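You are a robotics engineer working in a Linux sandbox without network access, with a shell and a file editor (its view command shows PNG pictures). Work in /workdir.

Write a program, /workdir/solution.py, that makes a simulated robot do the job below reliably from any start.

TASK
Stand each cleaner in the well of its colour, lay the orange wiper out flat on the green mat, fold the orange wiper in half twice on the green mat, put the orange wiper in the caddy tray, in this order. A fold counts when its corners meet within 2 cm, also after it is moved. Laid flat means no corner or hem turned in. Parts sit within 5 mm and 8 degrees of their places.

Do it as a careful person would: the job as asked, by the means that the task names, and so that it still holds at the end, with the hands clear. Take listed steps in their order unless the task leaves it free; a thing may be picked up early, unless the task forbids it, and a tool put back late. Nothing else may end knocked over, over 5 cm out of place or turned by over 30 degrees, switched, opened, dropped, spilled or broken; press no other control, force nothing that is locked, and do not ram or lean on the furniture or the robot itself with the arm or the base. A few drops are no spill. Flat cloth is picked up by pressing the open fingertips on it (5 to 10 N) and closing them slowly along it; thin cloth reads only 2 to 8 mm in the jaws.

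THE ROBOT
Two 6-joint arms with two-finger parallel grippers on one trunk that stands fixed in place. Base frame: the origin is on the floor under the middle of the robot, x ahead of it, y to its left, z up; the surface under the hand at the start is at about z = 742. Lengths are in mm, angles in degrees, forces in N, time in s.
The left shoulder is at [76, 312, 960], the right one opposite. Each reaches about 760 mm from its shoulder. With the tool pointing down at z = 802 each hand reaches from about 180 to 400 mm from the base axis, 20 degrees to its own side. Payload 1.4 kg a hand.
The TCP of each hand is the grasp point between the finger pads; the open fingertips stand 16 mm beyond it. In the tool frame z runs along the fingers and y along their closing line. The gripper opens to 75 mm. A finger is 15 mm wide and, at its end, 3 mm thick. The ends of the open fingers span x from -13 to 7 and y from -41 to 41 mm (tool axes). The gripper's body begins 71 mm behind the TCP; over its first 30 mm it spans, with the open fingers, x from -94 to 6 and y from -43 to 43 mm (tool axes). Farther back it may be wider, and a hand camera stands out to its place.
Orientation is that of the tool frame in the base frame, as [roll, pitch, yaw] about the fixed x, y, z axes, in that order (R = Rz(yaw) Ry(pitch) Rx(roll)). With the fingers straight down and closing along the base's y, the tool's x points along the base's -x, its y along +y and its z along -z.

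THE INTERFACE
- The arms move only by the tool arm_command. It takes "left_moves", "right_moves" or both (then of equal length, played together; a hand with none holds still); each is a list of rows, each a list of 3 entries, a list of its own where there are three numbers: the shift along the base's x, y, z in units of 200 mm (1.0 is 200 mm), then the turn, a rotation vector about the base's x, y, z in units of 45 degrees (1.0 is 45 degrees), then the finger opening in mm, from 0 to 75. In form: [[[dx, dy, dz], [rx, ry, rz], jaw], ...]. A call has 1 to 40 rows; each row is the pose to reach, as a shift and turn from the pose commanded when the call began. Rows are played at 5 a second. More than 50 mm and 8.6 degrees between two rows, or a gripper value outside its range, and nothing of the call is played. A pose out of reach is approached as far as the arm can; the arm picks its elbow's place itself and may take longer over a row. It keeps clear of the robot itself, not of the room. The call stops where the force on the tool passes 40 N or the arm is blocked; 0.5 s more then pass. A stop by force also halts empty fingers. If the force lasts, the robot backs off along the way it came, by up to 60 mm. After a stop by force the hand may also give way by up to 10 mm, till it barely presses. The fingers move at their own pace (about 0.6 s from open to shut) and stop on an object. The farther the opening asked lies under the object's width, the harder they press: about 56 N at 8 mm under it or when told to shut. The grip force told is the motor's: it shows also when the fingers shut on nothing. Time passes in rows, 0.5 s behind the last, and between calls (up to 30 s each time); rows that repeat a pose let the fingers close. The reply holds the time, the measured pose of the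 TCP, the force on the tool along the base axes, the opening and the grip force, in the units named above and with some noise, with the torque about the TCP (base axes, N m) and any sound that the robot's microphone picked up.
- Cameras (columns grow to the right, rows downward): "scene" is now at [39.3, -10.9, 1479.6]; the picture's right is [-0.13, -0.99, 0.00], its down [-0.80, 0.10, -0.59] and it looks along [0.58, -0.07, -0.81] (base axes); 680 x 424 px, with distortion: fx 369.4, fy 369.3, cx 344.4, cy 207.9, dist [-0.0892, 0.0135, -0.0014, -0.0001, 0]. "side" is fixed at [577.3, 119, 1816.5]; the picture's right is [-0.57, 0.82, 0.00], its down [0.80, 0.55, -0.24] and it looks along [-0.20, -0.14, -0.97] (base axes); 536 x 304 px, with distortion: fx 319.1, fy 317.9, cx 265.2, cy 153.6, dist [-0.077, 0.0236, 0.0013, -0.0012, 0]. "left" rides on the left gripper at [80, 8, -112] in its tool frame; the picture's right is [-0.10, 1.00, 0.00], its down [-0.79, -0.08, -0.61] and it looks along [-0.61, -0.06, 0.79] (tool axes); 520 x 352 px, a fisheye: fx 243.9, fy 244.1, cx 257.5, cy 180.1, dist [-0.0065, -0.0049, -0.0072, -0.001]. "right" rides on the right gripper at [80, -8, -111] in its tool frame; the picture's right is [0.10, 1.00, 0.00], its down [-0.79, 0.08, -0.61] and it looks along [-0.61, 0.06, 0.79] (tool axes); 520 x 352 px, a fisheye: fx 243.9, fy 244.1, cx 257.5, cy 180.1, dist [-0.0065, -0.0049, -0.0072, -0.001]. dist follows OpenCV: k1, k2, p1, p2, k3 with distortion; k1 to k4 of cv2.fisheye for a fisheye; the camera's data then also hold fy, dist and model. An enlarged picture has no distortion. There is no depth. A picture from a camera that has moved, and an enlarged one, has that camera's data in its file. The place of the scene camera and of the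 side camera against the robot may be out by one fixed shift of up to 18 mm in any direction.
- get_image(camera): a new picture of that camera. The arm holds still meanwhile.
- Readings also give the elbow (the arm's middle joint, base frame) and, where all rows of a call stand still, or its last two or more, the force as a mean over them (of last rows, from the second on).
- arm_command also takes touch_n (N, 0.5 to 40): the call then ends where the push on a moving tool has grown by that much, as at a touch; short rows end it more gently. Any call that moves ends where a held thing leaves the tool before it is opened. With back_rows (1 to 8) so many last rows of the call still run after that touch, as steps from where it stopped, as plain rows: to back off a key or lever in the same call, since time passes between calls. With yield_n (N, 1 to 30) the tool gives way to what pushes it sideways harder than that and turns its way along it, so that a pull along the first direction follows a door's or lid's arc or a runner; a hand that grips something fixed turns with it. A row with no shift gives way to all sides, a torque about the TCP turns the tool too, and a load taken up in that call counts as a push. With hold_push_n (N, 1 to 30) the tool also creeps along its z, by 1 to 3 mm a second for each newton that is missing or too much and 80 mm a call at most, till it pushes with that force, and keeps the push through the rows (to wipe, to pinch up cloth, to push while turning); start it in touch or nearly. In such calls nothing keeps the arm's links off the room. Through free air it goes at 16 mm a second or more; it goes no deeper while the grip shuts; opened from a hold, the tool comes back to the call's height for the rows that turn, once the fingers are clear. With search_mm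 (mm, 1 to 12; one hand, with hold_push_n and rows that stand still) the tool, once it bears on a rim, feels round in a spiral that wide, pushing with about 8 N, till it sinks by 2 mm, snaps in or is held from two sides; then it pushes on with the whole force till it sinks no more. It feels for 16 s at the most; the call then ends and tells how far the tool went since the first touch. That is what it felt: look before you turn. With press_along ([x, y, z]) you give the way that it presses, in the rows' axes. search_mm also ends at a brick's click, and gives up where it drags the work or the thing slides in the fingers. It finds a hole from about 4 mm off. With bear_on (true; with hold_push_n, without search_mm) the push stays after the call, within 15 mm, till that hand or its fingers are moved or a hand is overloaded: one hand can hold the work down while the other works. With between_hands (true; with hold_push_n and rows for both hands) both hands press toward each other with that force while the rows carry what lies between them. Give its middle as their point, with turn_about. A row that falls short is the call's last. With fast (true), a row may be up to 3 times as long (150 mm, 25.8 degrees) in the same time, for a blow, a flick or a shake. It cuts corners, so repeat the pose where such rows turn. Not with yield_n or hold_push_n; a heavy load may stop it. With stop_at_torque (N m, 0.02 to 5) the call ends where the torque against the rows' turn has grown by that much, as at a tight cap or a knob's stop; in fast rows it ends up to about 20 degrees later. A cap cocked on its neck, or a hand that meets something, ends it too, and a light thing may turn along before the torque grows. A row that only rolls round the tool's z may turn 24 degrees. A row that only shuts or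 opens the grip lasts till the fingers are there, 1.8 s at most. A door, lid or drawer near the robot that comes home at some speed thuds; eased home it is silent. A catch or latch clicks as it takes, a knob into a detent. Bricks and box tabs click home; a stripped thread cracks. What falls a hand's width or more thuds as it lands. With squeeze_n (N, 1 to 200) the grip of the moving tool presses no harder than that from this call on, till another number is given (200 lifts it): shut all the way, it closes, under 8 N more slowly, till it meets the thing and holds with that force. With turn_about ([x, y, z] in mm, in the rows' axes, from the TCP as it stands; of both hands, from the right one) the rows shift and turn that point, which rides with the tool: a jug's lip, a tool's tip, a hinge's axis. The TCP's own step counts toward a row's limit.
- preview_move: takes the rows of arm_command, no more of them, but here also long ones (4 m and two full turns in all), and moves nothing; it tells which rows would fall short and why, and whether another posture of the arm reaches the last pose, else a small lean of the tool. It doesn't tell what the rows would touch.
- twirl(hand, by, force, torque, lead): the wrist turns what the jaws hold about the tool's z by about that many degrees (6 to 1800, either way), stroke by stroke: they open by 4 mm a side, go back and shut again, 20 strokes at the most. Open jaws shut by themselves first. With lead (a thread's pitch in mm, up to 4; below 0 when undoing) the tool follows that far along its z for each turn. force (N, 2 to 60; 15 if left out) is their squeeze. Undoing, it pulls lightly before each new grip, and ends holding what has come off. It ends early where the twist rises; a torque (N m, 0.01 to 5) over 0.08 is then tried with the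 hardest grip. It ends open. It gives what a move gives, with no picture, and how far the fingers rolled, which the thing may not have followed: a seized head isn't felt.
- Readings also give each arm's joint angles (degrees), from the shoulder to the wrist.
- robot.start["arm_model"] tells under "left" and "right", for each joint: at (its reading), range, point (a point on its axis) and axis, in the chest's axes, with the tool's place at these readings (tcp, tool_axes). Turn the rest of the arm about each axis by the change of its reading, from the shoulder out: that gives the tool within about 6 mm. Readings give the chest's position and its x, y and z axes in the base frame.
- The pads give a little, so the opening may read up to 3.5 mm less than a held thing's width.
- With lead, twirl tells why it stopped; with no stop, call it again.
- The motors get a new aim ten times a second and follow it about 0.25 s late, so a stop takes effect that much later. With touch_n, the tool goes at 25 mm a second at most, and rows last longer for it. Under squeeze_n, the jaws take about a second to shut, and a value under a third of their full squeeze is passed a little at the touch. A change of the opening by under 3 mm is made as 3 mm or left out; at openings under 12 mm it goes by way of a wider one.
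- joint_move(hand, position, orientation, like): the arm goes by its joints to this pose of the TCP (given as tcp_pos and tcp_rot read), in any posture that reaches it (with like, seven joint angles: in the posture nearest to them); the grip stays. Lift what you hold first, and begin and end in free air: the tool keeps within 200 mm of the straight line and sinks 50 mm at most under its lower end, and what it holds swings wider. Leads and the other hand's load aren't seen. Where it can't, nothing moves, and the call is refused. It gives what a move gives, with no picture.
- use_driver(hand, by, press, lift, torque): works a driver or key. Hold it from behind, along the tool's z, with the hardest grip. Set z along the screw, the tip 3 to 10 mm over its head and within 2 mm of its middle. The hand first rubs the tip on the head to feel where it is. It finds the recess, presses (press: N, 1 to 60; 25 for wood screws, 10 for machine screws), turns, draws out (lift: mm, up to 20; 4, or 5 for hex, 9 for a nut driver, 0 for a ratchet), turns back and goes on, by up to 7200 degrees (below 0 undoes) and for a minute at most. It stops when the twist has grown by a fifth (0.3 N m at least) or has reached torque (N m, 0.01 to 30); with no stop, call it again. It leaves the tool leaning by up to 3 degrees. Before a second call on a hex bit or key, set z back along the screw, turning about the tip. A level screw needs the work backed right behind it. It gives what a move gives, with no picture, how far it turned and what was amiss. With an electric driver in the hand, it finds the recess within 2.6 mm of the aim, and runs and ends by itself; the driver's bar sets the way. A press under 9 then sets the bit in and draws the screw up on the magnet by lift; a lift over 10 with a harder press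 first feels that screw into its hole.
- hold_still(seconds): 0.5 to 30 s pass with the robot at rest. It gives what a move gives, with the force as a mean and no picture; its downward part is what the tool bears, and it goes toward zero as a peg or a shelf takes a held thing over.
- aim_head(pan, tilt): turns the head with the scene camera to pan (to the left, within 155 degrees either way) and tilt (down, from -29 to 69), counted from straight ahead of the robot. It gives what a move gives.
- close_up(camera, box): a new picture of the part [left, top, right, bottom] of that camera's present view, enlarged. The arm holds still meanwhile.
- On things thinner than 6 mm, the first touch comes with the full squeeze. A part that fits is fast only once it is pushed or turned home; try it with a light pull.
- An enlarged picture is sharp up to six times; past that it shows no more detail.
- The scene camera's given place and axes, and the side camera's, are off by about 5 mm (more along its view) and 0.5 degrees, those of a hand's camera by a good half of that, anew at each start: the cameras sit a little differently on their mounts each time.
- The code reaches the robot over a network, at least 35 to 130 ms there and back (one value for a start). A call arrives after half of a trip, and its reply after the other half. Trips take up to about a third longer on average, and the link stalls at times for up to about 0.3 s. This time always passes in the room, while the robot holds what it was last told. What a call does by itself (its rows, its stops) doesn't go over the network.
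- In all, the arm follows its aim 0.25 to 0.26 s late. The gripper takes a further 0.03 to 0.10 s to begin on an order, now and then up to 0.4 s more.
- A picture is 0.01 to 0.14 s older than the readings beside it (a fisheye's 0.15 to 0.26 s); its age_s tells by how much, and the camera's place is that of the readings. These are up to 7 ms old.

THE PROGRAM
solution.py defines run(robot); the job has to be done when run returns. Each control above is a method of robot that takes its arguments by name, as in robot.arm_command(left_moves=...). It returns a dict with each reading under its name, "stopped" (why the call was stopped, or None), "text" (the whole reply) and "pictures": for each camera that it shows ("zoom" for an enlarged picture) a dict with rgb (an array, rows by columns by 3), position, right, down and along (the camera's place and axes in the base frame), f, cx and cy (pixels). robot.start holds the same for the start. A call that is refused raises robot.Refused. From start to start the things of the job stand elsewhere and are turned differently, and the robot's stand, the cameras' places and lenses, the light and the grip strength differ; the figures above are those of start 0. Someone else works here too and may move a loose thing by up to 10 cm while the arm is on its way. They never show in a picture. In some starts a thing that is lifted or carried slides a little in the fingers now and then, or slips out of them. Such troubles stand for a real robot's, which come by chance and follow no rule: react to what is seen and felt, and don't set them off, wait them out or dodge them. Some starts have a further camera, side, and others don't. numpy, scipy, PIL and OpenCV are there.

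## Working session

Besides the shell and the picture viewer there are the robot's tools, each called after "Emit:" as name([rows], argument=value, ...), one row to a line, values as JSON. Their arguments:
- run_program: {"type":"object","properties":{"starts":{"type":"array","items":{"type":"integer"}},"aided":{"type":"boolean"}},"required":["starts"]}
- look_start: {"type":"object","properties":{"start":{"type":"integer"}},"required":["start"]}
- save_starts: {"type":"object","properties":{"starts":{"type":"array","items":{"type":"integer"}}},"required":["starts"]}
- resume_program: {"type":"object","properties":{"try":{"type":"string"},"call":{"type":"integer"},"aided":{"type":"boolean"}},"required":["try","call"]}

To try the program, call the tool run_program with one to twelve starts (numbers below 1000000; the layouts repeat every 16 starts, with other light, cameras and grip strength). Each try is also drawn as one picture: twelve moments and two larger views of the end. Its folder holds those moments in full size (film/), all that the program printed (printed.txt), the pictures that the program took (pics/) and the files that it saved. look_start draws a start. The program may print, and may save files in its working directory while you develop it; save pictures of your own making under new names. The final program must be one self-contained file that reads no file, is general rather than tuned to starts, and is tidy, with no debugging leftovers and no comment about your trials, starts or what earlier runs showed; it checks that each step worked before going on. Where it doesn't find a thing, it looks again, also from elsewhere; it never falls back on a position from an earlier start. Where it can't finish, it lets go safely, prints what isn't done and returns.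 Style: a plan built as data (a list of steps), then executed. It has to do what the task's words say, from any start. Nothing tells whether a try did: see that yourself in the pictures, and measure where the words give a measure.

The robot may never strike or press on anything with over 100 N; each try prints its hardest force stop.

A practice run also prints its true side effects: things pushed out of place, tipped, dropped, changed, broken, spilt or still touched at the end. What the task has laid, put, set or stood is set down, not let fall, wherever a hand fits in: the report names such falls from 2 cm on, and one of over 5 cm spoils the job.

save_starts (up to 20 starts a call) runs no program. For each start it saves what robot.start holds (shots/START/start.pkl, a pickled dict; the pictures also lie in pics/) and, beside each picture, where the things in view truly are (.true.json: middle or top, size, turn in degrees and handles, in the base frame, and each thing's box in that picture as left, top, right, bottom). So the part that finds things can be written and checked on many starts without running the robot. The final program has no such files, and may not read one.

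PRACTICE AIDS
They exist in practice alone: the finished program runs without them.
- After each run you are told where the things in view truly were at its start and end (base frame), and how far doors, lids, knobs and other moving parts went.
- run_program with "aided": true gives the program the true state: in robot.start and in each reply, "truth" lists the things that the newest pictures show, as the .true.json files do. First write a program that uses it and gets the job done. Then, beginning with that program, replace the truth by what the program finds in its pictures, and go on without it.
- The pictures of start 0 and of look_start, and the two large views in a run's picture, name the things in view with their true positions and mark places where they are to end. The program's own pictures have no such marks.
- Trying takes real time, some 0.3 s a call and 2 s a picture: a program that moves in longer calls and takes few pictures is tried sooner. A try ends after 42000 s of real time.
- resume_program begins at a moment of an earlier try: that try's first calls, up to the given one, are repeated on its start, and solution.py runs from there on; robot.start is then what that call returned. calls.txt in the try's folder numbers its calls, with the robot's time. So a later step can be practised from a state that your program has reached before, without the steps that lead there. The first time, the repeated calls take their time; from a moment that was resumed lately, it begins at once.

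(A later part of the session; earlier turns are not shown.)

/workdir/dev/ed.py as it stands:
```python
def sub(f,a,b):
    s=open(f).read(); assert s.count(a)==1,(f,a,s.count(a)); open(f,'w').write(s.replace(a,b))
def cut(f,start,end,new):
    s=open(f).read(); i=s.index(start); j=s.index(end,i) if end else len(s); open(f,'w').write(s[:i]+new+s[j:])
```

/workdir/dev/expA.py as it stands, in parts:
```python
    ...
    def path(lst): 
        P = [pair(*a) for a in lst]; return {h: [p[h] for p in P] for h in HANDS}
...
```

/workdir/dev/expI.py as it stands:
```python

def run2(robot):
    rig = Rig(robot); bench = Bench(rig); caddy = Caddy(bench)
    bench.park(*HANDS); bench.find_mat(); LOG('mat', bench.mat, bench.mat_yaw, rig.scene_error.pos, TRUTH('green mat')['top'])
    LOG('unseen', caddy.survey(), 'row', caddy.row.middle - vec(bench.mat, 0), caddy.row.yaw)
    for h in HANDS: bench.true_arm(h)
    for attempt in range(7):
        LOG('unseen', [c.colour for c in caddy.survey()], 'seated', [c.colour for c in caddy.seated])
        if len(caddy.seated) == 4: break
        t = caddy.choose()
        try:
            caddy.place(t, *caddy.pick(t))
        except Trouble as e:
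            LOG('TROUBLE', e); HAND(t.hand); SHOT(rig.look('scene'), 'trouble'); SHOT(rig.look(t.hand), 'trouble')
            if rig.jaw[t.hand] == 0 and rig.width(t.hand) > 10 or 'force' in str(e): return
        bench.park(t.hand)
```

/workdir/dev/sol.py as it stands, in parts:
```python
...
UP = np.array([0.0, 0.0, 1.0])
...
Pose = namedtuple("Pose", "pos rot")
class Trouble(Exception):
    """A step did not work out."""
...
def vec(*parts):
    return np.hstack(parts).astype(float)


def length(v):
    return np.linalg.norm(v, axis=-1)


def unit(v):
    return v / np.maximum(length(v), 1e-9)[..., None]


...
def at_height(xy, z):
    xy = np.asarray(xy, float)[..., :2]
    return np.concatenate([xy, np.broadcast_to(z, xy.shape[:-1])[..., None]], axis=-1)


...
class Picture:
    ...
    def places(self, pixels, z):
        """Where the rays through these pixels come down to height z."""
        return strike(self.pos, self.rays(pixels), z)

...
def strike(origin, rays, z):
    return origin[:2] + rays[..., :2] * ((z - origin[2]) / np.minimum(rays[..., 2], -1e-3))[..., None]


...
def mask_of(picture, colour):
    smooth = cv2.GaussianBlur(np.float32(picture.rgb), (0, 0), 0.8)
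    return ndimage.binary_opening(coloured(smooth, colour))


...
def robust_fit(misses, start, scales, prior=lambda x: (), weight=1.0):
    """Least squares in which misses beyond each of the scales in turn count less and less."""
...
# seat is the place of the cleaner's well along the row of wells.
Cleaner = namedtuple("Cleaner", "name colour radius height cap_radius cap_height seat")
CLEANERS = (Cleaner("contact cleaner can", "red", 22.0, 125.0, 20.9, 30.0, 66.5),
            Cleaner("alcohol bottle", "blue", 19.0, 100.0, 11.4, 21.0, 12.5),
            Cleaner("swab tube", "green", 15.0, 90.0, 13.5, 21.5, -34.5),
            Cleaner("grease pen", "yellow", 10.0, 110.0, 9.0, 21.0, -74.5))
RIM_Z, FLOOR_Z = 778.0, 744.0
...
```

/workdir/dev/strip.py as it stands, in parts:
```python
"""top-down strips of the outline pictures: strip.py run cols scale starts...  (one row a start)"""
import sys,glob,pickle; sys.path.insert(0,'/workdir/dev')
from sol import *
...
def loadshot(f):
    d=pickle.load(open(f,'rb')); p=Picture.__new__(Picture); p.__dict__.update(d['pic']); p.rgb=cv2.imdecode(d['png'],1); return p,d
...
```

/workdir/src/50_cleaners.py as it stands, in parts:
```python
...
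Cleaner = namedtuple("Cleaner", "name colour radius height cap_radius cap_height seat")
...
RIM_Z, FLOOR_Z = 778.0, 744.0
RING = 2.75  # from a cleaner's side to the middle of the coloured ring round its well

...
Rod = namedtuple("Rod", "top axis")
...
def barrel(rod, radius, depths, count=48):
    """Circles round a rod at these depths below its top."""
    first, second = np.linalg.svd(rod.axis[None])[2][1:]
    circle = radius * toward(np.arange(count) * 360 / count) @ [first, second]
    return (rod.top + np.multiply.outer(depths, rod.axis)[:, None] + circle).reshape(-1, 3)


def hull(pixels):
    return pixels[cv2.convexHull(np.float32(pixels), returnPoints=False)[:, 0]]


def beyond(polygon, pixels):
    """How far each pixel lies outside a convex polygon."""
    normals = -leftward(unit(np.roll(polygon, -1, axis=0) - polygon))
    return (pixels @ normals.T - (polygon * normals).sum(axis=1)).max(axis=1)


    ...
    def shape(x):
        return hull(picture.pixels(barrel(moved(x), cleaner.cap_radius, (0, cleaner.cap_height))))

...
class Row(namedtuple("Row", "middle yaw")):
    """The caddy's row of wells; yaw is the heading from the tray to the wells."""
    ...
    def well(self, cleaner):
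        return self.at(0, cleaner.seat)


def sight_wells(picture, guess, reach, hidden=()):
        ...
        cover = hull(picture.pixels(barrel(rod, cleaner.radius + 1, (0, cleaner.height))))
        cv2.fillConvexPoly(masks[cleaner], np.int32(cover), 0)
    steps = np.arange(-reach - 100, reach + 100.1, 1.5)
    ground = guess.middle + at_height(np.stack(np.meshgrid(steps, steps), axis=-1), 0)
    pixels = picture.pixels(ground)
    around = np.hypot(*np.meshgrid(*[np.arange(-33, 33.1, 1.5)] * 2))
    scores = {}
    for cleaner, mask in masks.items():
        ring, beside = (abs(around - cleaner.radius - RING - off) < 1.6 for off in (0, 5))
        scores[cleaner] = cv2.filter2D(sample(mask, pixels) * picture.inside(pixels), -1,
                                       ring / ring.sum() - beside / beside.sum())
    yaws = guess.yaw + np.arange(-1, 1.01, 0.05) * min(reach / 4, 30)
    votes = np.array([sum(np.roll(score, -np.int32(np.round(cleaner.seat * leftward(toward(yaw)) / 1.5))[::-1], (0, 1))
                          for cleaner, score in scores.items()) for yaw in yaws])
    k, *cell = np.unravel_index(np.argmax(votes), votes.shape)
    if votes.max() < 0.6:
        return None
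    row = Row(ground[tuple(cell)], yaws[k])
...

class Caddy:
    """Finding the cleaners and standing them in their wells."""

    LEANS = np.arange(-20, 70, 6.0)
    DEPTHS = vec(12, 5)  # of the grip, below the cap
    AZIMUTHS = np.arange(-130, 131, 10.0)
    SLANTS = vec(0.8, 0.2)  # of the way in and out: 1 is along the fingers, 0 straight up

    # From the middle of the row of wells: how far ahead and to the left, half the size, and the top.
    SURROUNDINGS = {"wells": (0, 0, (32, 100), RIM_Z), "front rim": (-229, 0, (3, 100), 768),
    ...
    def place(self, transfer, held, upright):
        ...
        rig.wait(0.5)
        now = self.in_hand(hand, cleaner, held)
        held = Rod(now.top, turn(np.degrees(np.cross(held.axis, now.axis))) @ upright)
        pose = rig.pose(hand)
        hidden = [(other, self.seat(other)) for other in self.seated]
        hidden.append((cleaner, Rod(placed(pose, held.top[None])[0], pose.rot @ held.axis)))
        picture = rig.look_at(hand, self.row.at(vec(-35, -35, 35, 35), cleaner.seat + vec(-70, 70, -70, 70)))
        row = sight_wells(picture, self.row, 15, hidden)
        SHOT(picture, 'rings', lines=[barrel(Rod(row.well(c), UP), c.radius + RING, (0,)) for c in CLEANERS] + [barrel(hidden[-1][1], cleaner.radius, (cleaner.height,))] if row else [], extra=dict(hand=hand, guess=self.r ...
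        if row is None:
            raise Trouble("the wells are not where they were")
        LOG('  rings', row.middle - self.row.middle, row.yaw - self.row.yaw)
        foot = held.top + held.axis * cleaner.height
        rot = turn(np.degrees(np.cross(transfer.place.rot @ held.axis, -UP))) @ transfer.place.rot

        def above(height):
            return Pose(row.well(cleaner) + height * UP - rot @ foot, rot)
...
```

```bash
cd /workdir && python - <<'E'
import sys; sys.path.insert(0,'dev')
from ed import *
f='src/50_cleaners.py'
sub(f,'''class Caddy:
''','''def sight_foot(picture, cleaner, well, rod, spread, resting=False):
    """The middle of a well and the shift of a held cleaner, from how its foot covers the ring and the dark hole.

    The cleaner may lie off its guess by the rows of spread; a resting one stands on the rim."""
    grid = np.stack(np.meshgrid(*map(np.arange, picture.size)), axis=-1)
    near = length(picture.places(grid, well[2]) - well[:2]) < cleaner.radius + 9
    dark = cv2.GaussianBlur(np.float32(picture.rgb), (0, 0), 0.8).max(axis=-1) < 26
    borders = []
    for mask, radius in ((dark, HOLE), (ndimage.binary_closing(dark | mask_of(picture, cleaner.colour)), RING[1])):
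        edge = mask & ~ndimage.binary_erosion(mask, border_value=1) & near
        borders.append(at_height(np.argwhere(edge)[::2, ::-1], cleaner.radius + radius))
    pixels, radii = np.split(np.vstack(borders), [2], axis=1)
    if len(pixels) < 100:
        raise Trouble(f"the well of the {cleaner.name} is not to be seen")
    rays, grain = picture.rays(pixels), length(well - picture.pos) / picture.lens[0, 0]
    body = barrel(rod, cleaner.radius, cleaner.height - vec(0, 40))

    def misses(x):
        ring = length(strike(picture.pos, rays, well[2] + x[2]) - well[:2] - x[:2]) - radii[:, 0]
        return np.maximum(ring, -grain * beyond(hull(picture.pixels(body + x[3:] @ spread)), pixels)) + grain / 2

    def prior(x):
        height = (rod.top + rod.axis * cleaner.height + x[3:] @ spread - well - x[:3])[2]
        return vec(x[:3] / 3, x[3:], resting * height / 0.2)

    fits = [robust_fit(misses, vec(0, 0, 0, 0, 0, slide), (2, 0.6, 0.2), prior, 100 / len(pixels) ** 0.5)
            for slide in (0, 1.5)]
    x = min(fits, key=lambda x: np.minimum(abs(misses(x)), 0.5).sum())
    return well + x[:3], x[3:] @ spread, np.mean(abs(misses(x)) < 0.3)


class Caddy:
''')
sub(f,'''RING = 2.75  # from a cleaner's side to the middle of the coloured ring round its well''','''HOLE = 1.0  # by how much a well's radius exceeds that of its cleaner
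RING = vec(HOLE, 4.5)  # the same for the edges of the coloured ring round the well''')
s=open(f).read().replace('- RING - off','- RING.mean() - off').replace('cleaner.radius - RING\n','cleaner.radius - RING.mean()\n').replace('c.radius + RING,','c.radius + RING.mean(),'); open(f,'w').write(s)
E
./build.sh dev/devtools.py dev/setup.py dev/expI.py
cat > dev/footcheck.py <<'E'
import sys,glob,time; sys.path.insert(0,'/workdir/dev')
from strip import *
np.set_printoptions(precision=2,suppress=True,linewidth=200)
ims=[]; rng=np.random.default_rng(0)
for f in sorted(glob.glob('runs/016_start*/my/*foot.pkl')):
    p,d=loadshot(f); n=int(f[-12:-9]); _,r=loadshot(f[:-12]+f'{n-1:03d}_rings.pkl'); e=r['extra']; h=e['hand']
    c=Cleaner(*e['hidden'][-1][0]); rod=Rod(*e['hidden'][-1][1]); P0,P1=Pose(*r['poses'][h]),Pose(*d['poses'][h])
    rod=Rod(P1.pos+P1.rot@P0.rot.T@(rod.top-P0.pos),P1.rot@P0.rot.T@rod.axis); well=Row(*e['row']).well(c)
    y=P1.rot[:,1]; spread=np.array([2*np.cross(y,rod.axis),1*y,5*rod.axis])
    t=time.time(); w,s,q=sight_foot(p,c,well,rod,spread); t=time.time()-t
    foot=rod.top+rod.axis*c.height
    alt=[]
    for k in range(3):
        dw=rng.normal(size=3)*1.2; ds=rng.normal(size=3)@spread*.7
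        w2,s2,q2=sight_foot(p,c,well+dw,Rod(rod.top+ds,rod.axis),spread); alt.append(foot+ds+s2-w2)
    print(f[14:-9],c.colour,'well',w-well,'shift',s@np.linalg.inv(spread)*[2,1,5],'was',foot-well,'now',foot+s-w,'q %.2f t %.1f'%(q,t),'sd',np.std(alt+[foot+s-w],axis=0))
    im=p.rgb.copy()
    for l in (barrel(Rod(w,UP),c.radius+1,(0,)),barrel(Rod(w,UP),c.radius+4.5,(0,)),hull(p.pixels(barrel(Rod(rod.top+s,rod.axis),c.radius,c.height-vec(0,40))))):
        px=p.pixels(l) if l.shape[1]==3 else l
        cv2.polylines(im,[np.int32(px*16)],True,(0,255,255),1,cv2.LINE_AA,4)
    cv2.putText(im,f[14:-9],(5,60),0,.6,(255,255,0),1); ims.append(im[40:400,50:470])
ims+=[ims[0]*0]*(-len(ims)%5)
Image.fromarray(np.vstack([np.hstack(ims[i:i+5]) for i in range(0,len(ims),5)])).resize((1890,int(1890/2100*360*len(ims)/5))).save('v/m.png')
E
python dev/footcheck.py
```

```text
0/my/007 green well [ 0.26 -2.   -0.23] shift [-3.15  0.95 -3.2 ] was [-0.64 -0.19  2.62] now [2.38 1.62 6.06] q 0.74 t 0.3 sd [0.01 0.   0.02]
0/my/015 blue well [-0.2  -2.3  -0.74] shift [-9.33  0.25  5.15] was [-0.23  0.12  6.06] now [ 1.83 -6.7   1.6 ] q 0.84 t 0.2 sd [0.   0.03 0.03]
1/my/007 blue well [-0.05 -0.4  -0.55] shift [-10.09   0.53   8.54] was [ 2.35 -1.62  3.91] now [11.47 -5.85 -3.98] q 0.75 t 0.2 sd [0.05 0.04 0.07]
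11/my/007 yellow well [-0.53 -0.51  1.29] shift [-2.17  0.56 -1.97] was [-0.39  0.15  4.5 ] now [2.37 0.84 5.17] q 0.68 t 0.2 sd [0.18 0.04 0.26]
11/my/015 green well [-0.3   0.47 -0.51] shift [-1.87  0.51 -1.81] was [ 0.32 -0.11  6.26] now [ 1.15 -2.46  8.57] q 1.00 t 0.1 sd [0.01 0.07 0.09]
11/my/023 blue well [-0.29  1.62 -2.59] shift [-5.28  0.89 10.31] was [-0.12 -0.41  5.68] now [ 2.    3.   -2.03] q 0.64 t 0.2 sd [0.16 0.2  0.73]
12/my/007 yellow well [-0.21  0.95  0.72] shift [-1.34  0.28 -1.92] was [0.34 0.24 3.89] now [ 1.87 -0.43  5.1 ] q 0.63 t 0.3 sd [0.09 0.01 0.13]
12/my/015 green well [-0.33 -1.52 -0.24] shift [-10.33   0.5    2.96] was [-0.26  0.08  2.74] now [ 2.4  -8.48  0.03] q 0.80 t 0.2 sd [0.04 0.38 0.2 ]
12/my/023 blue well [ 0.2  -0.09 -0.07] shift [-11.51   0.19   6.22] was [-0.34 -0.3   2.57] now [  1.66 -11.51  -3.57] q 0.73 t 0.2 sd [0.   0.04 0.04]
12/my/031 red well [-1.89 -6.39 15.84] shift [ 0.54  0.98 -4.72] was [-0.15  0.2   5.12] now [ 0.64  6.61 -5.99] q 0.42 t 0.3 sd [1.14 3.61 9.07]
14/my/007 blue well [-0.3   0.05 -0.1 ] shift [-6.01  1.99 -1.51] was [0.03 0.03 2.45] now [6.59 0.89 4.07] q 0.53 t 0.3 sd [1.24 0.41 0.57]
15/my/007 green well [ 1.11 -1.25 -1.21] shift [-0.51 -0.05 49.32] was [ 0.13 -0.26  2.94] now [ -0.54   0.91 -45.18] q 0.16 t 0.7 sd [0.68 0.67 1.13]
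15/my/015 blue well [-1.58 -0.46 -2.57] shift [-6.87  0.62  3.41] was [-0.82  1.99  1.98] now [ 2.58 -4.2   1.12] q 0.57 t 0.5 sd [0.03 0.2  0.26]
15/my/023 red well [-0.77  1.71  1.9 ] shift [-6.23  0.47 -2.49] was [0.23 1.   3.39] now [ 3.59 -6.42  3.95] q 0.60 t 0.2 sd [0.01 0.05 0.03]
2/my/007 red well [-0.28 -0.47  0.74] shift [-0.12  0.99 -3.98] was [ 0.45 -0.    3.59] now [1.16 1.35 6.83] q 0.78 t 0.2 sd [0.01 0.   0.01]
2/my/015 green well [-1.78  1.88 -0.3 ] shift [-5.09  0.92  1.92] was [-0.31 -0.19  5.9 ] now [4.79 1.88 4.27] q 0.60 t 0.4 sd [0.89 0.7  1.12]
3/my/007 blue well [-0.38 -1.74  0.95] shift [-9.33  1.15  4.86] was [-0.38 -0.29  2.65] now [ 9.17 -0.66 -3.14] q 0.73 t 0.2 sd [0.07 0.04 0.1 ]
5/my/007 yellow well [ 0.   -0.91 -1.24] shift [-1.66 -0.13 -0.1 ] was [ 0.12 -0.4   5.8 ] now [ 1.49 -0.43  7.13] q 0.82 t 0.2 sd [0.05 0.03 0.07]
5/my/015 green well [ 1.39  1.95 -2.99] shift [-8.37  1.23 13.28] was [-0.17  0.1   7.71] now [ 1.53  6.05 -2.56] q 0.39 t 0.5 sd [0.18 0.24 0.67]
5/my/023 blue well [ 0.31 -0.47 -0.27] shift [ -3.25   0.28 -25.77] was [-0.38 -0.2   1.84] now [ 0.18 -2.88 27.88] q 0.35 t 0.5 sd [ 1.12  2.88 31.97]
8/my/007 yellow well [-1.08 -0.37  0.2 ] shift [-4.65  1.81  0.  ] was [-0.02 -0.38  2.85] now [6.04 0.12 2.66] q 0.46 t 0.3 sd [0.6  0.24 0.78]
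8/my/015 green well [ 0.03  0.34 -2.2 ] shift [-9.29 -1.13 16.46] was [ 0.18 -0.29  4.19] now [  5.8    6.84 -10.06] q 0.37 t 0.5 sd [0.37 0.41 1.19]
8/my/023 blue well [-0.21 -0.67  0.05] shift [-7.26  0.72  5.34] was [0.13 0.11 3.08] now [ 1.09 -6.49 -2.3 ] q 0.61 t 0.4 sd [0.03 0.15 0.2 ]
8/my/031 red well [-0.63 -0.15  2.47] shift [-2.1   0.43 -3.64] was [-0.01  0.46  5.02] now [ 1.74 -1.21  6.19] q 0.78 t 0.2 sd [0.06 0.17 0.15]
9/my/007 yellow well [0.58 1.17 1.16] shift [-4.38  0.3  -0.53] was [ 0.14 -0.47  3.48] now [ 3.51 -3.57  2.86] q 0.74 t 0.2 sd [0.06 0.04 0.06]
9/my/015 blue well [ 0.17 -0.08  1.13] shift [-10.     0.28   6.78] was [0.53 0.24 3.17] now [ 9.86 -2.82 -4.74] q 0.66 t 0.4 sd [0.03 0.01 0.06]
```

View /workdir/v/m.png

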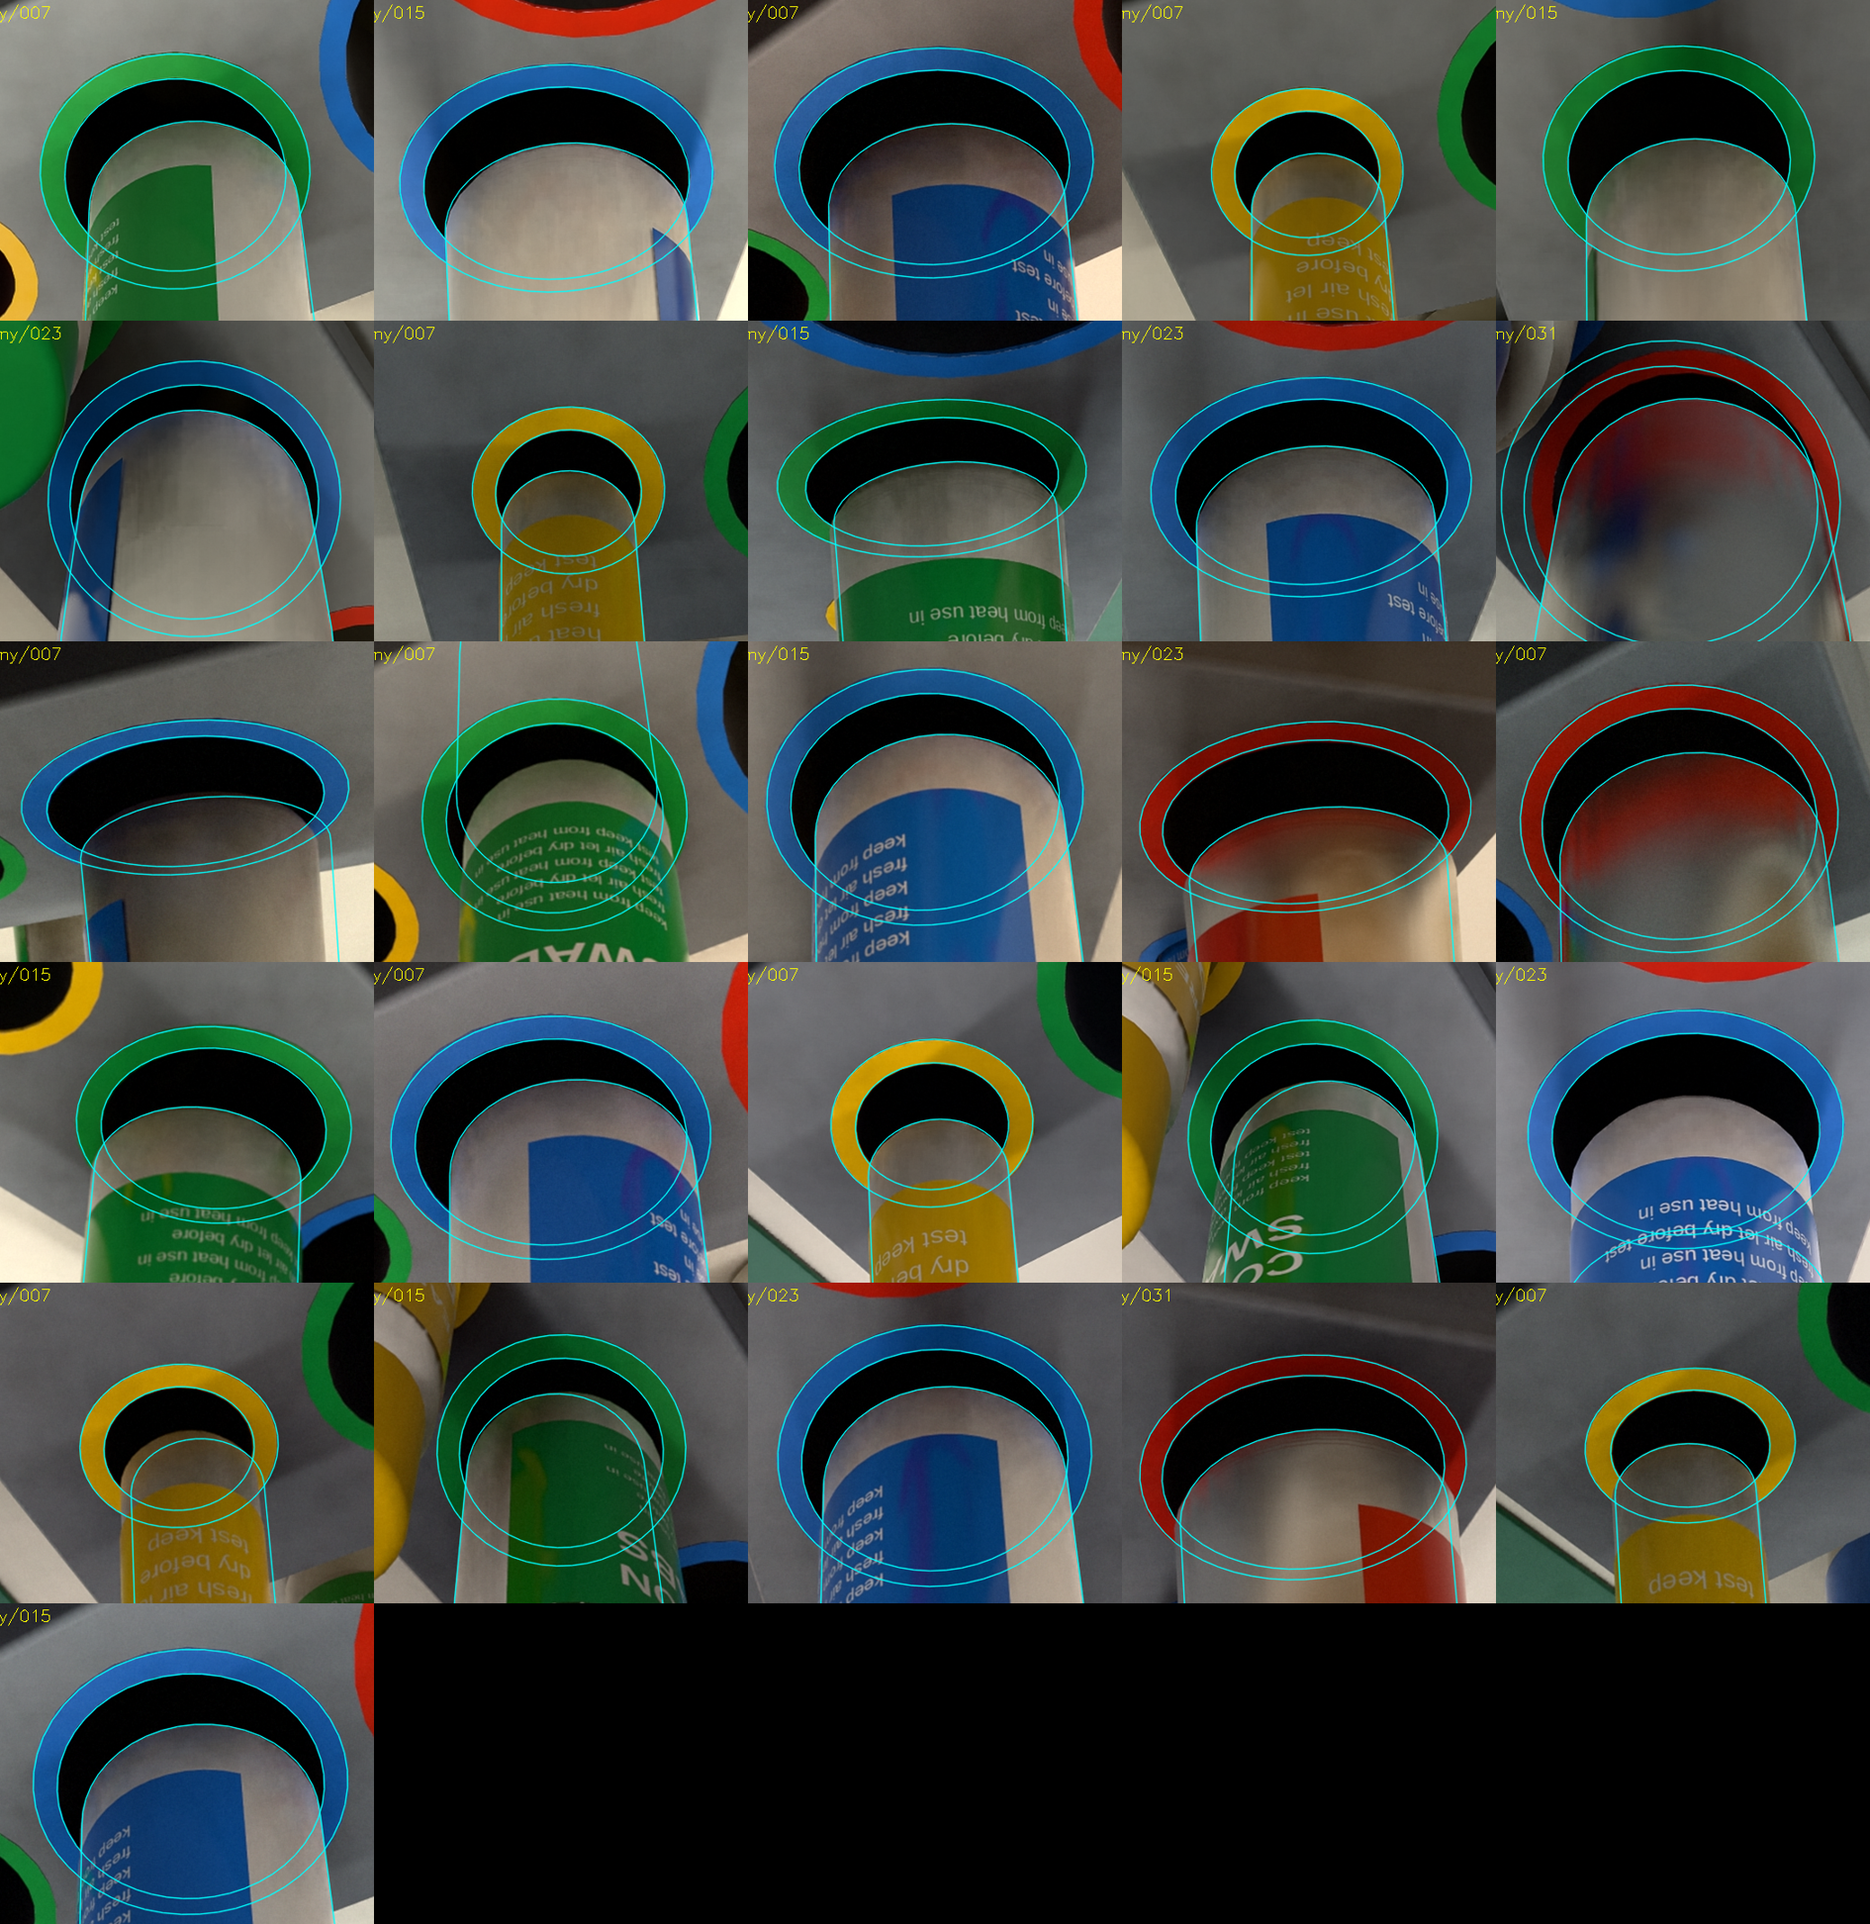

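```bash
cd /workdir && python - <<'E'
import sys; sys.path.insert(0,'dev')
from strip import *
ims=[]
for f in ('14/my/007','12/my/023','15/my/023','12/my/015','9/my/007','8/my/031'):
    p,d=loadshot(f'runs/016_start{f}_foot.pkl'); im=(255*(p.rgb/255.)**.6).astype('u1')[110:400,80:440]; ims.append(cv2.resize(im,None,fx=1.7,fy=1.7,interpolation=cv2.INTER_CUBIC))
Image.fromarray(np.vstack([np.hstack(ims[:3]),np.hstack(ims[3:])])).save('v/m.png')
E
```

```text
(no output)
```

View /workdir/v/m.png

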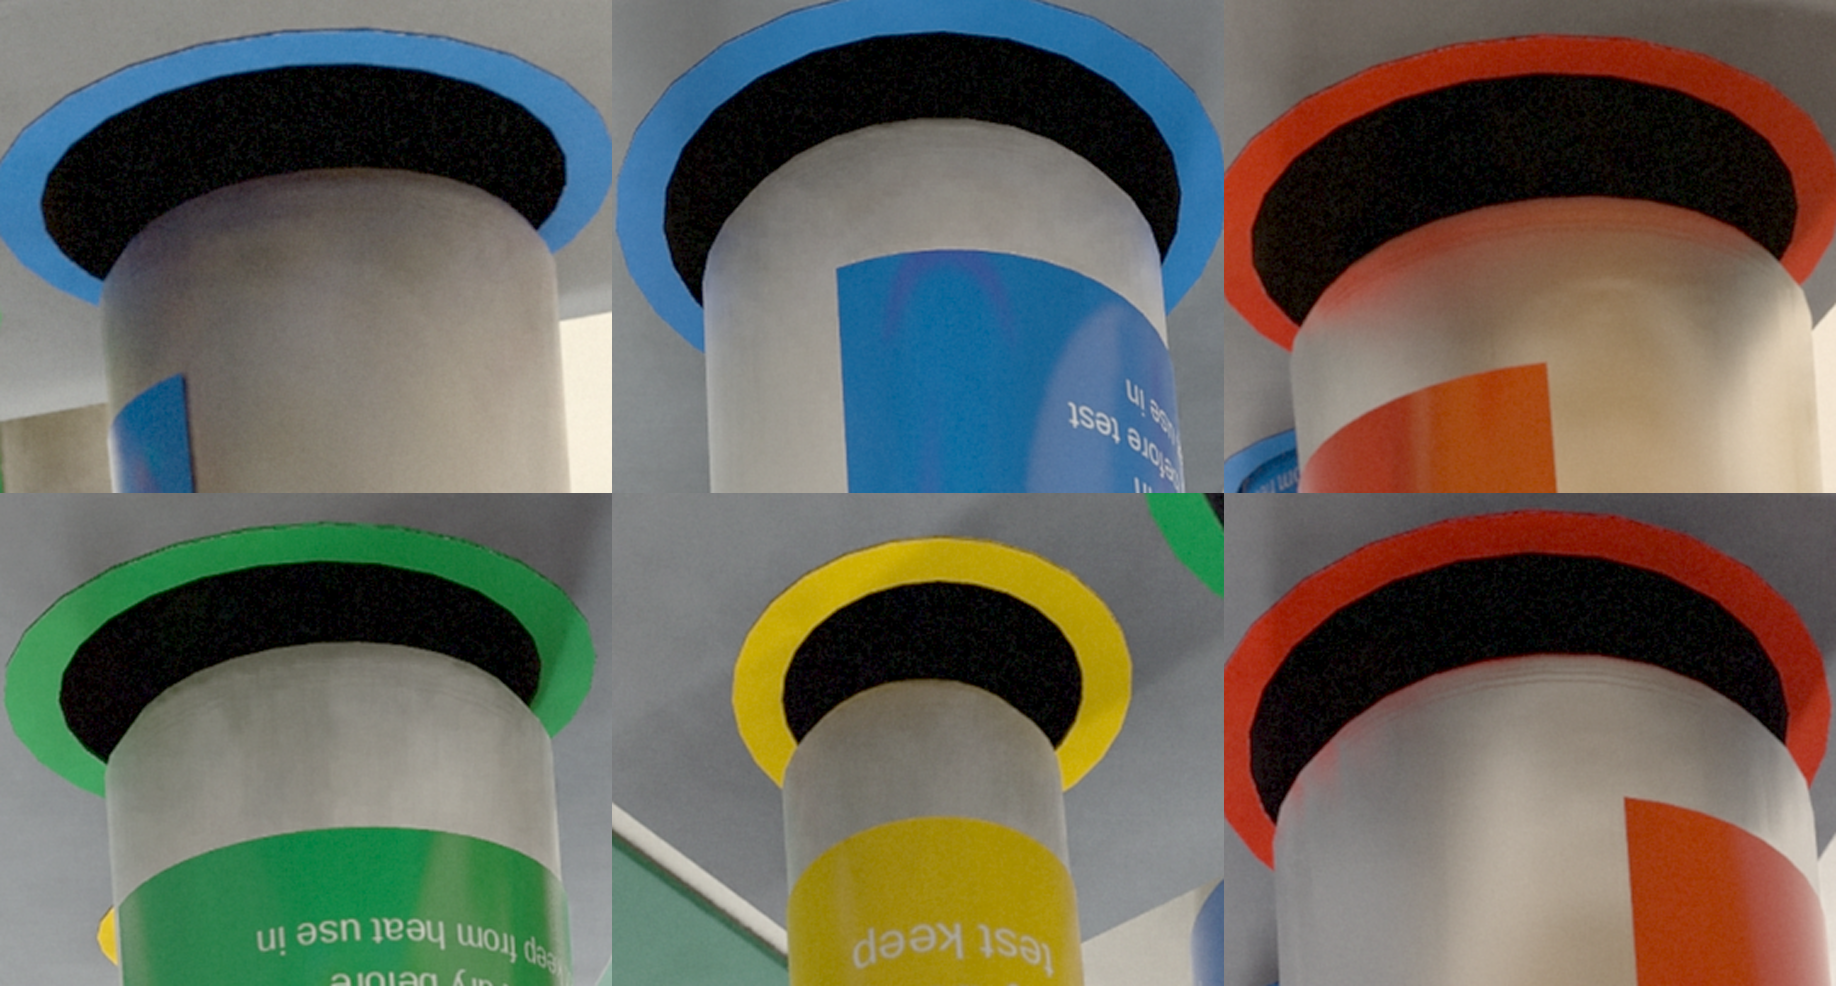

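```bash
cd /workdir && python - <<'E'
import sys; sys.path.insert(0,'dev')
from ed import *
f='src/50_cleaners.py'
cut(f,'def sight_foot','class Caddy','''def sight_foot(picture, cleaner, well, rod, spread, height=None):
    """The middle of a well and the shift of a held cleaner, from how its foot covers the dark hole.

    The cleaner may lie off its guess by the rows of spread; height is that of its foot over the rim, if known."""
    def cover(shift, growth=0.0):
        bevel = barrel(rod, cleaner.radius + growth - cleaner.bevel, (cleaner.height,))
        side = barrel(rod, cleaner.radius + growth, cleaner.height - vec(cleaner.bevel, 45))
        return hull(picture.pixels(np.vstack([bevel, side]) + shift))

    def border(mask):
        pixels = np.argwhere(mask & ~ndimage.binary_erosion(mask, border_value=1))[::2, ::-1]
        return pixels[length(picture.places(pixels, well[2]) - well[:2]) < cleaner.radius + 8]

    dark = cv2.GaussianBlur(np.float32(picture.rgb), (0, 0), 0.8).max(axis=-1) < 26
    inner = border(ndimage.binary_opening(dark, iterations=2))
    outer = border(ndimage.binary_closing(dark | mask_of(picture, cleaner.colour), iterations=2))
    outer = outer[beyond(cover(3 * rod.axis, 2), outer) > 0]
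    if min(len(inner), len(outer)) < 50:
        raise Trouble(f"the well of the {cleaner.name} is not to be seen")
    rays, grain = (picture.rays(inner), picture.rays(outer)), length(well - picture.pos) / picture.lens[0, 0]

    def misses(x):
        hole, ring = (length(strike(picture.pos, part, well[2] + x[2]) - well[:2] - x[:2]) - cleaner.radius - radius
                      for part, radius in zip(rays, RING))
        return vec(np.maximum(hole, -grain * beyond(cover(x[3:6] @ spread, x[6]), inner)), ring) + grain / 2

    def prior(x):
        above = (rod.top + rod.axis * cleaner.height + x[3:6] @ spread - well - x[:3])[2]
        return vec(x[:3] / 3, x[3:6], x[6] / GROW[0], 0 if height is None else (above - height) / 0.2)

    fits = [robust_fit(misses, vec(np.zeros(5), slide, 0), (1.2, 0.4, 0.15), prior, 40 / len(inner) ** 0.5)
            for slide in (0, -1.2, 1.2)]
    x = min(fits, key=lambda x: np.minimum(abs(misses(x)), 0.5).sum())
    GROW[1] = x[6]
    return well + x[:3], x[3:6] @ spread, np.mean(abs(misses(x)) < 0.3)
GROW = [0.3, 0]

''')
sub(f,'cap_radius cap_height seat")','cap_radius cap_height bevel seat")')
sub(f,'30.0, 66.5','30.0, 1.0, 66.5');sub(f,'21.0, 12.5','21.0, 2.0, 12.5');sub(f,'21.5, -34.5','21.5, 1.0, -34.5');sub(f,'21.0, -74.5','21.0, 0.5, -74.5')
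E
./build.sh dev/devtools.py dev/setup.py dev/expI.py
cat > dev/footcheck.py <<'E'
import sys,glob,time; sys.path.insert(0,'/workdir/dev')
from strip import *
import sol
np.set_printoptions(precision=2,suppress=True,linewidth=200)
H={'0/007':3.2,'0/015':5,'1/007':.1,'2/007':4.6,'2/015':5.5,'3/007':2.1,'5/007':5.9,'5/015':9.9,'5/023':3.8,'8/007':3.2,'8/015':4.6,'8/023':1.8,'8/031':10.8,'9/007':6.3,'9/015':3.2,'11/007':4.5,'11/015':5.7,'11/023':4.2,'12/007':4.2,'12/015':4.1,'12/023':.9,'12/031':8.2,'14/007':3.8,'15/007':3,'15/015':2,'15/023':7}
rim='0/007 1/007 2/015 3/007 5/023 8/031 9/015 11/015 12/015 12/023 14/007 15/007'.split()
ims=[]; rng=np.random.default_rng(0); out=[]
for f in sorted(glob.glob('runs/016_start*/my/*foot.pkl')):
    p,d=loadshot(f); n=int(f[-12:-9]); _,r=loadshot(f[:-12]+f'{n-1:03d}_rings.pkl'); e=r['extra']; h=e['hand']; key=f[14:-9].replace('my/','')
    c=next(c for c in CLEANERS if c.name==e['hidden'][-1][0][0]); rod=Rod(*e['hidden'][-1][1]); P0,P1=Pose(*r['poses'][h]),Pose(*d['poses'][h])
    rod=Rod(P1.pos+P1.rot@P0.rot.T@(rod.top-P0.pos),P1.rot@P0.rot.T@rod.axis); well=Row(*e['row']).well(c)
    y=P1.rot[:,1]; spread=np.array([2*np.cross(y,rod.axis),1*y,5*rod.axis]); foot=rod.top+rod.axis*c.height
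    loc=np.linalg.inv(spread)*[2,1,5]*[-1,1,-1]
    sol.GROW[0]=5; w,s,q=sight_foot(p,c,well,rod,spread,max(H[key]-.7,0)); g=sol.GROW[1]; known=(foot+s-w)@loc
    sol.GROW[0]=.3; w,s,q=sight_foot(p,c,well,rod,spread)
    out.append(f"{c.colour:6} {key:7} {'RIM' if key in rim else 'in '} view {np.degrees(np.arccos(-unit(well-p.pos)[2])):.0f} known {known} grow {g:.2f} free {(foot+s-w)@loc} shift {s@loc} q {q:.2f}")
    im=p.rgb.copy()
    for l in (barrel(Rod(w,UP),c.radius+1,(0,)),barrel(Rod(w,UP),c.radius+4.5,(0,)),hull(p.pixels(barrel(Rod(rod.top+s,rod.axis),c.radius,c.height-vec(0,40))))):
        px=p.pixels(l) if l.shape[1]==3 else l
        cv2.polylines(im,[np.int32(px*16)],True,(0,255,255),1,cv2.LINE_AA,4)
    cv2.putText(im,key,(55,60),0,.6,(255,255,0),1); ims.append(im[40:400,50:470])
print('\n'.join(sorted(out)))
ims+=[ims[0]*0]*(-len(ims)%7)
Image.fromarray(np.vstack([np.hstack(ims[i:i+7]) for i in range(0,len(ims),7)])).resize((1890,int(1890/2940*360*len(ims)/7))).save('v/m.png')
E
python dev/footcheck.py
```

```text
blue   0/015   in  view 50 known [0.42 0.86 4.34] grow -1.27 free [0.52 1.31 5.06] shift [ 2.82  0.92 -1.63] q 0.92
blue   1/007   RIM view 49 known [ 4.58  1.15 -0.02] grow -1.83 free [5.7  1.61 0.29] shift [ 2.92  1.5  -4.1 ] q 0.93
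blue   11/023  in  view 26 known [ 0.15 -0.15  3.52] grow -0.52 free [-0.07 -0.29  4.57] shift [ 1.94  0.87 -4.6 ] q 0.78
blue   12/023  RIM view 53 known [3.86 0.02 0.25] grow -1.08 free [ 4.69 -0.02 -0.2 ] shift [ 4.62  0.56 -2.95] q 0.85
blue   14/007  RIM view 67 known [3.07 2.38 3.15] grow -2.63 free [1.1  1.46 5.41] shift [0.99 1.44 2.72] q 0.58
blue   15/015  in  view 43 known [1.67 1.71 1.35] grow -1.02 free [0.47 1.87 3.7 ] shift [ 2.73  0.71 -0.85] q 0.99
blue   3/007   RIM view 45 known [1.78 2.72 1.42] grow -1.15 free [ 4.05  2.7  -0.58] shift [ 4.26  1.37 -1.91] q 0.94
blue   5/023   RIM view 47 known [ 3.09 -0.17  3.14] grow -1.20 free [ 4.65 -0.24  2.04] shift [ 4.96  0.44 -0.01] q 0.93
blue   8/023   in  view 39 known [1.52 1.16 1.12] grow -1.02 free [2.29 1.24 0.9 ] shift [ 3.09  0.92 -2.21] q 0.98
blue   9/015   RIM view 39 known [2.15 1.   2.51] grow -1.39 free [3.95 1.18 1.34] shift [ 3.52  0.81 -0.4 ] q 0.96
green  0/007   RIM view 35 known [3.46 2.2  2.53] grow 0.21 free [0.55 2.39 6.58] shift [1.97 1.01 3.83] q 1.00
green  11/015  RIM view 42 known [4.82 0.98 5.04] grow 0.23 free [1.56 1.19 8.52] shift [0.99 0.56 1.72] q 1.00
green  12/015  RIM view 63 known [0.56 1.26 3.44] grow -0.61 free [0.05 1.25 3.89] shift [1.68 0.9  0.83] q 0.84
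green  15/007  RIM view 35 known [2.49 1.46 2.33] grow 0.33 free [-0.13  1.54  5.94] shift [0.8  0.93 2.72] q 1.00
green  2/015   RIM view 49 known [ 2.7  -1.94  4.86] grow -0.68 free [-0.05 -1.95  7.82] shift [1.   0.76 0.58] q 0.85
green  5/015   in  view 26 known [0.47 1.13 9.21] grow 0.15 free [-1.29  1.27 12.89] shift [1.21 0.79 1.81] q 0.95
green  8/015   in  view 27 known [2.32 0.2  3.92] grow 0.38 free [0.15 0.32 8.06] shift [0.56 0.79 1.88] q 0.78
red    12/031  in  view 25 known [0.33 0.97 7.5 ] grow 0.41 free [-0.82  1.07  9.86] shift [-0.02  0.94  2.57] q 0.75
red    15/023  in  view 62 known [1.7  1.38 6.32] grow -0.28 free [2.16 1.37 6.16] shift [1.18 0.65 4.63] q 0.75
red    2/007   in  view 43 known [2.49 1.64 3.91] grow 0.26 free [0.61 1.72 5.91] shift [0.57 1.06 2.44] q 0.94
red    8/031   RIM view 53 known [-4.49  1.45 10.04] grow -0.44 free [-0.08  1.3   6.82] shift [0.21 0.49 4.33] q 0.85
yellow 11/007  in  view 37 known [3.14 1.2  3.83] grow 0.25 free [0.2  1.36 7.62] shift [0.74 0.7  3.48] q 0.92
yellow 12/007  in  view 37 known [ 3.   -0.55  3.5 ] grow 0.29 free [ 0.76 -0.38  6.34] shift [0.32 0.29 2.93] q 0.94
yellow 5/007   in  view 44 known [2.3  0.22 5.22] grow -0.42 free [1.22 0.28 6.62] shift [ 0.85 -0.08  0.17] q 0.90
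yellow 8/007   in  view 42 known [3.97 1.   2.51] grow 0.20 free [1.84 1.09 4.83] shift [0.43 0.72 2.63] q 0.77
yellow 9/007   in  view 50 known [ 0.5  -1.28  5.59] grow -0.49 free [ 1.35 -1.4   5.13] shift [0.99 0.26 2.68] q 0.79
```

```bash
cd /workdir && cat > /tmp/fc2.py <<'E'
import sys,glob,time; sys.path.insert(0,'/workdir/dev')
from strip import *
import matplotlib
E
python - <<'E'
import sys; sys.path.insert(0,'dev')
from strip import *
np.set_printoptions(precision=2,suppress=True,linewidth=200)
# arc points in the plane perpendicular to the view: print circle fit of the foot arc on the rim plane
ims=[]
for key in ('2/my/015','12/my/015','0/my/007','5/my/007','12/my/007','14/my/007'):
    p,d=loadshot(f'runs/016_start{key}_foot.pkl')
    dark=cv2.GaussianBlur(np.float32(p.rgb),(0,0),.8).max(-1)<26
    im=(255*(p.rgb/255.)**.5).astype('u1'); o=ndimage.binary_opening(dark,iterations=2); im[o&~ndimage.binary_erosion(o)]=(255,0,255)
    ims.append(cv2.resize(im[90:330,90:430],None,fx=1.8,fy=1.8,interpolation=cv2.INTER_NEAREST))
Image.fromarray(np.vstack([np.hstack(ims[:3]),np.hstack(ims[3:])])).save('v/m.png')
E
```

```text
(no output)
```

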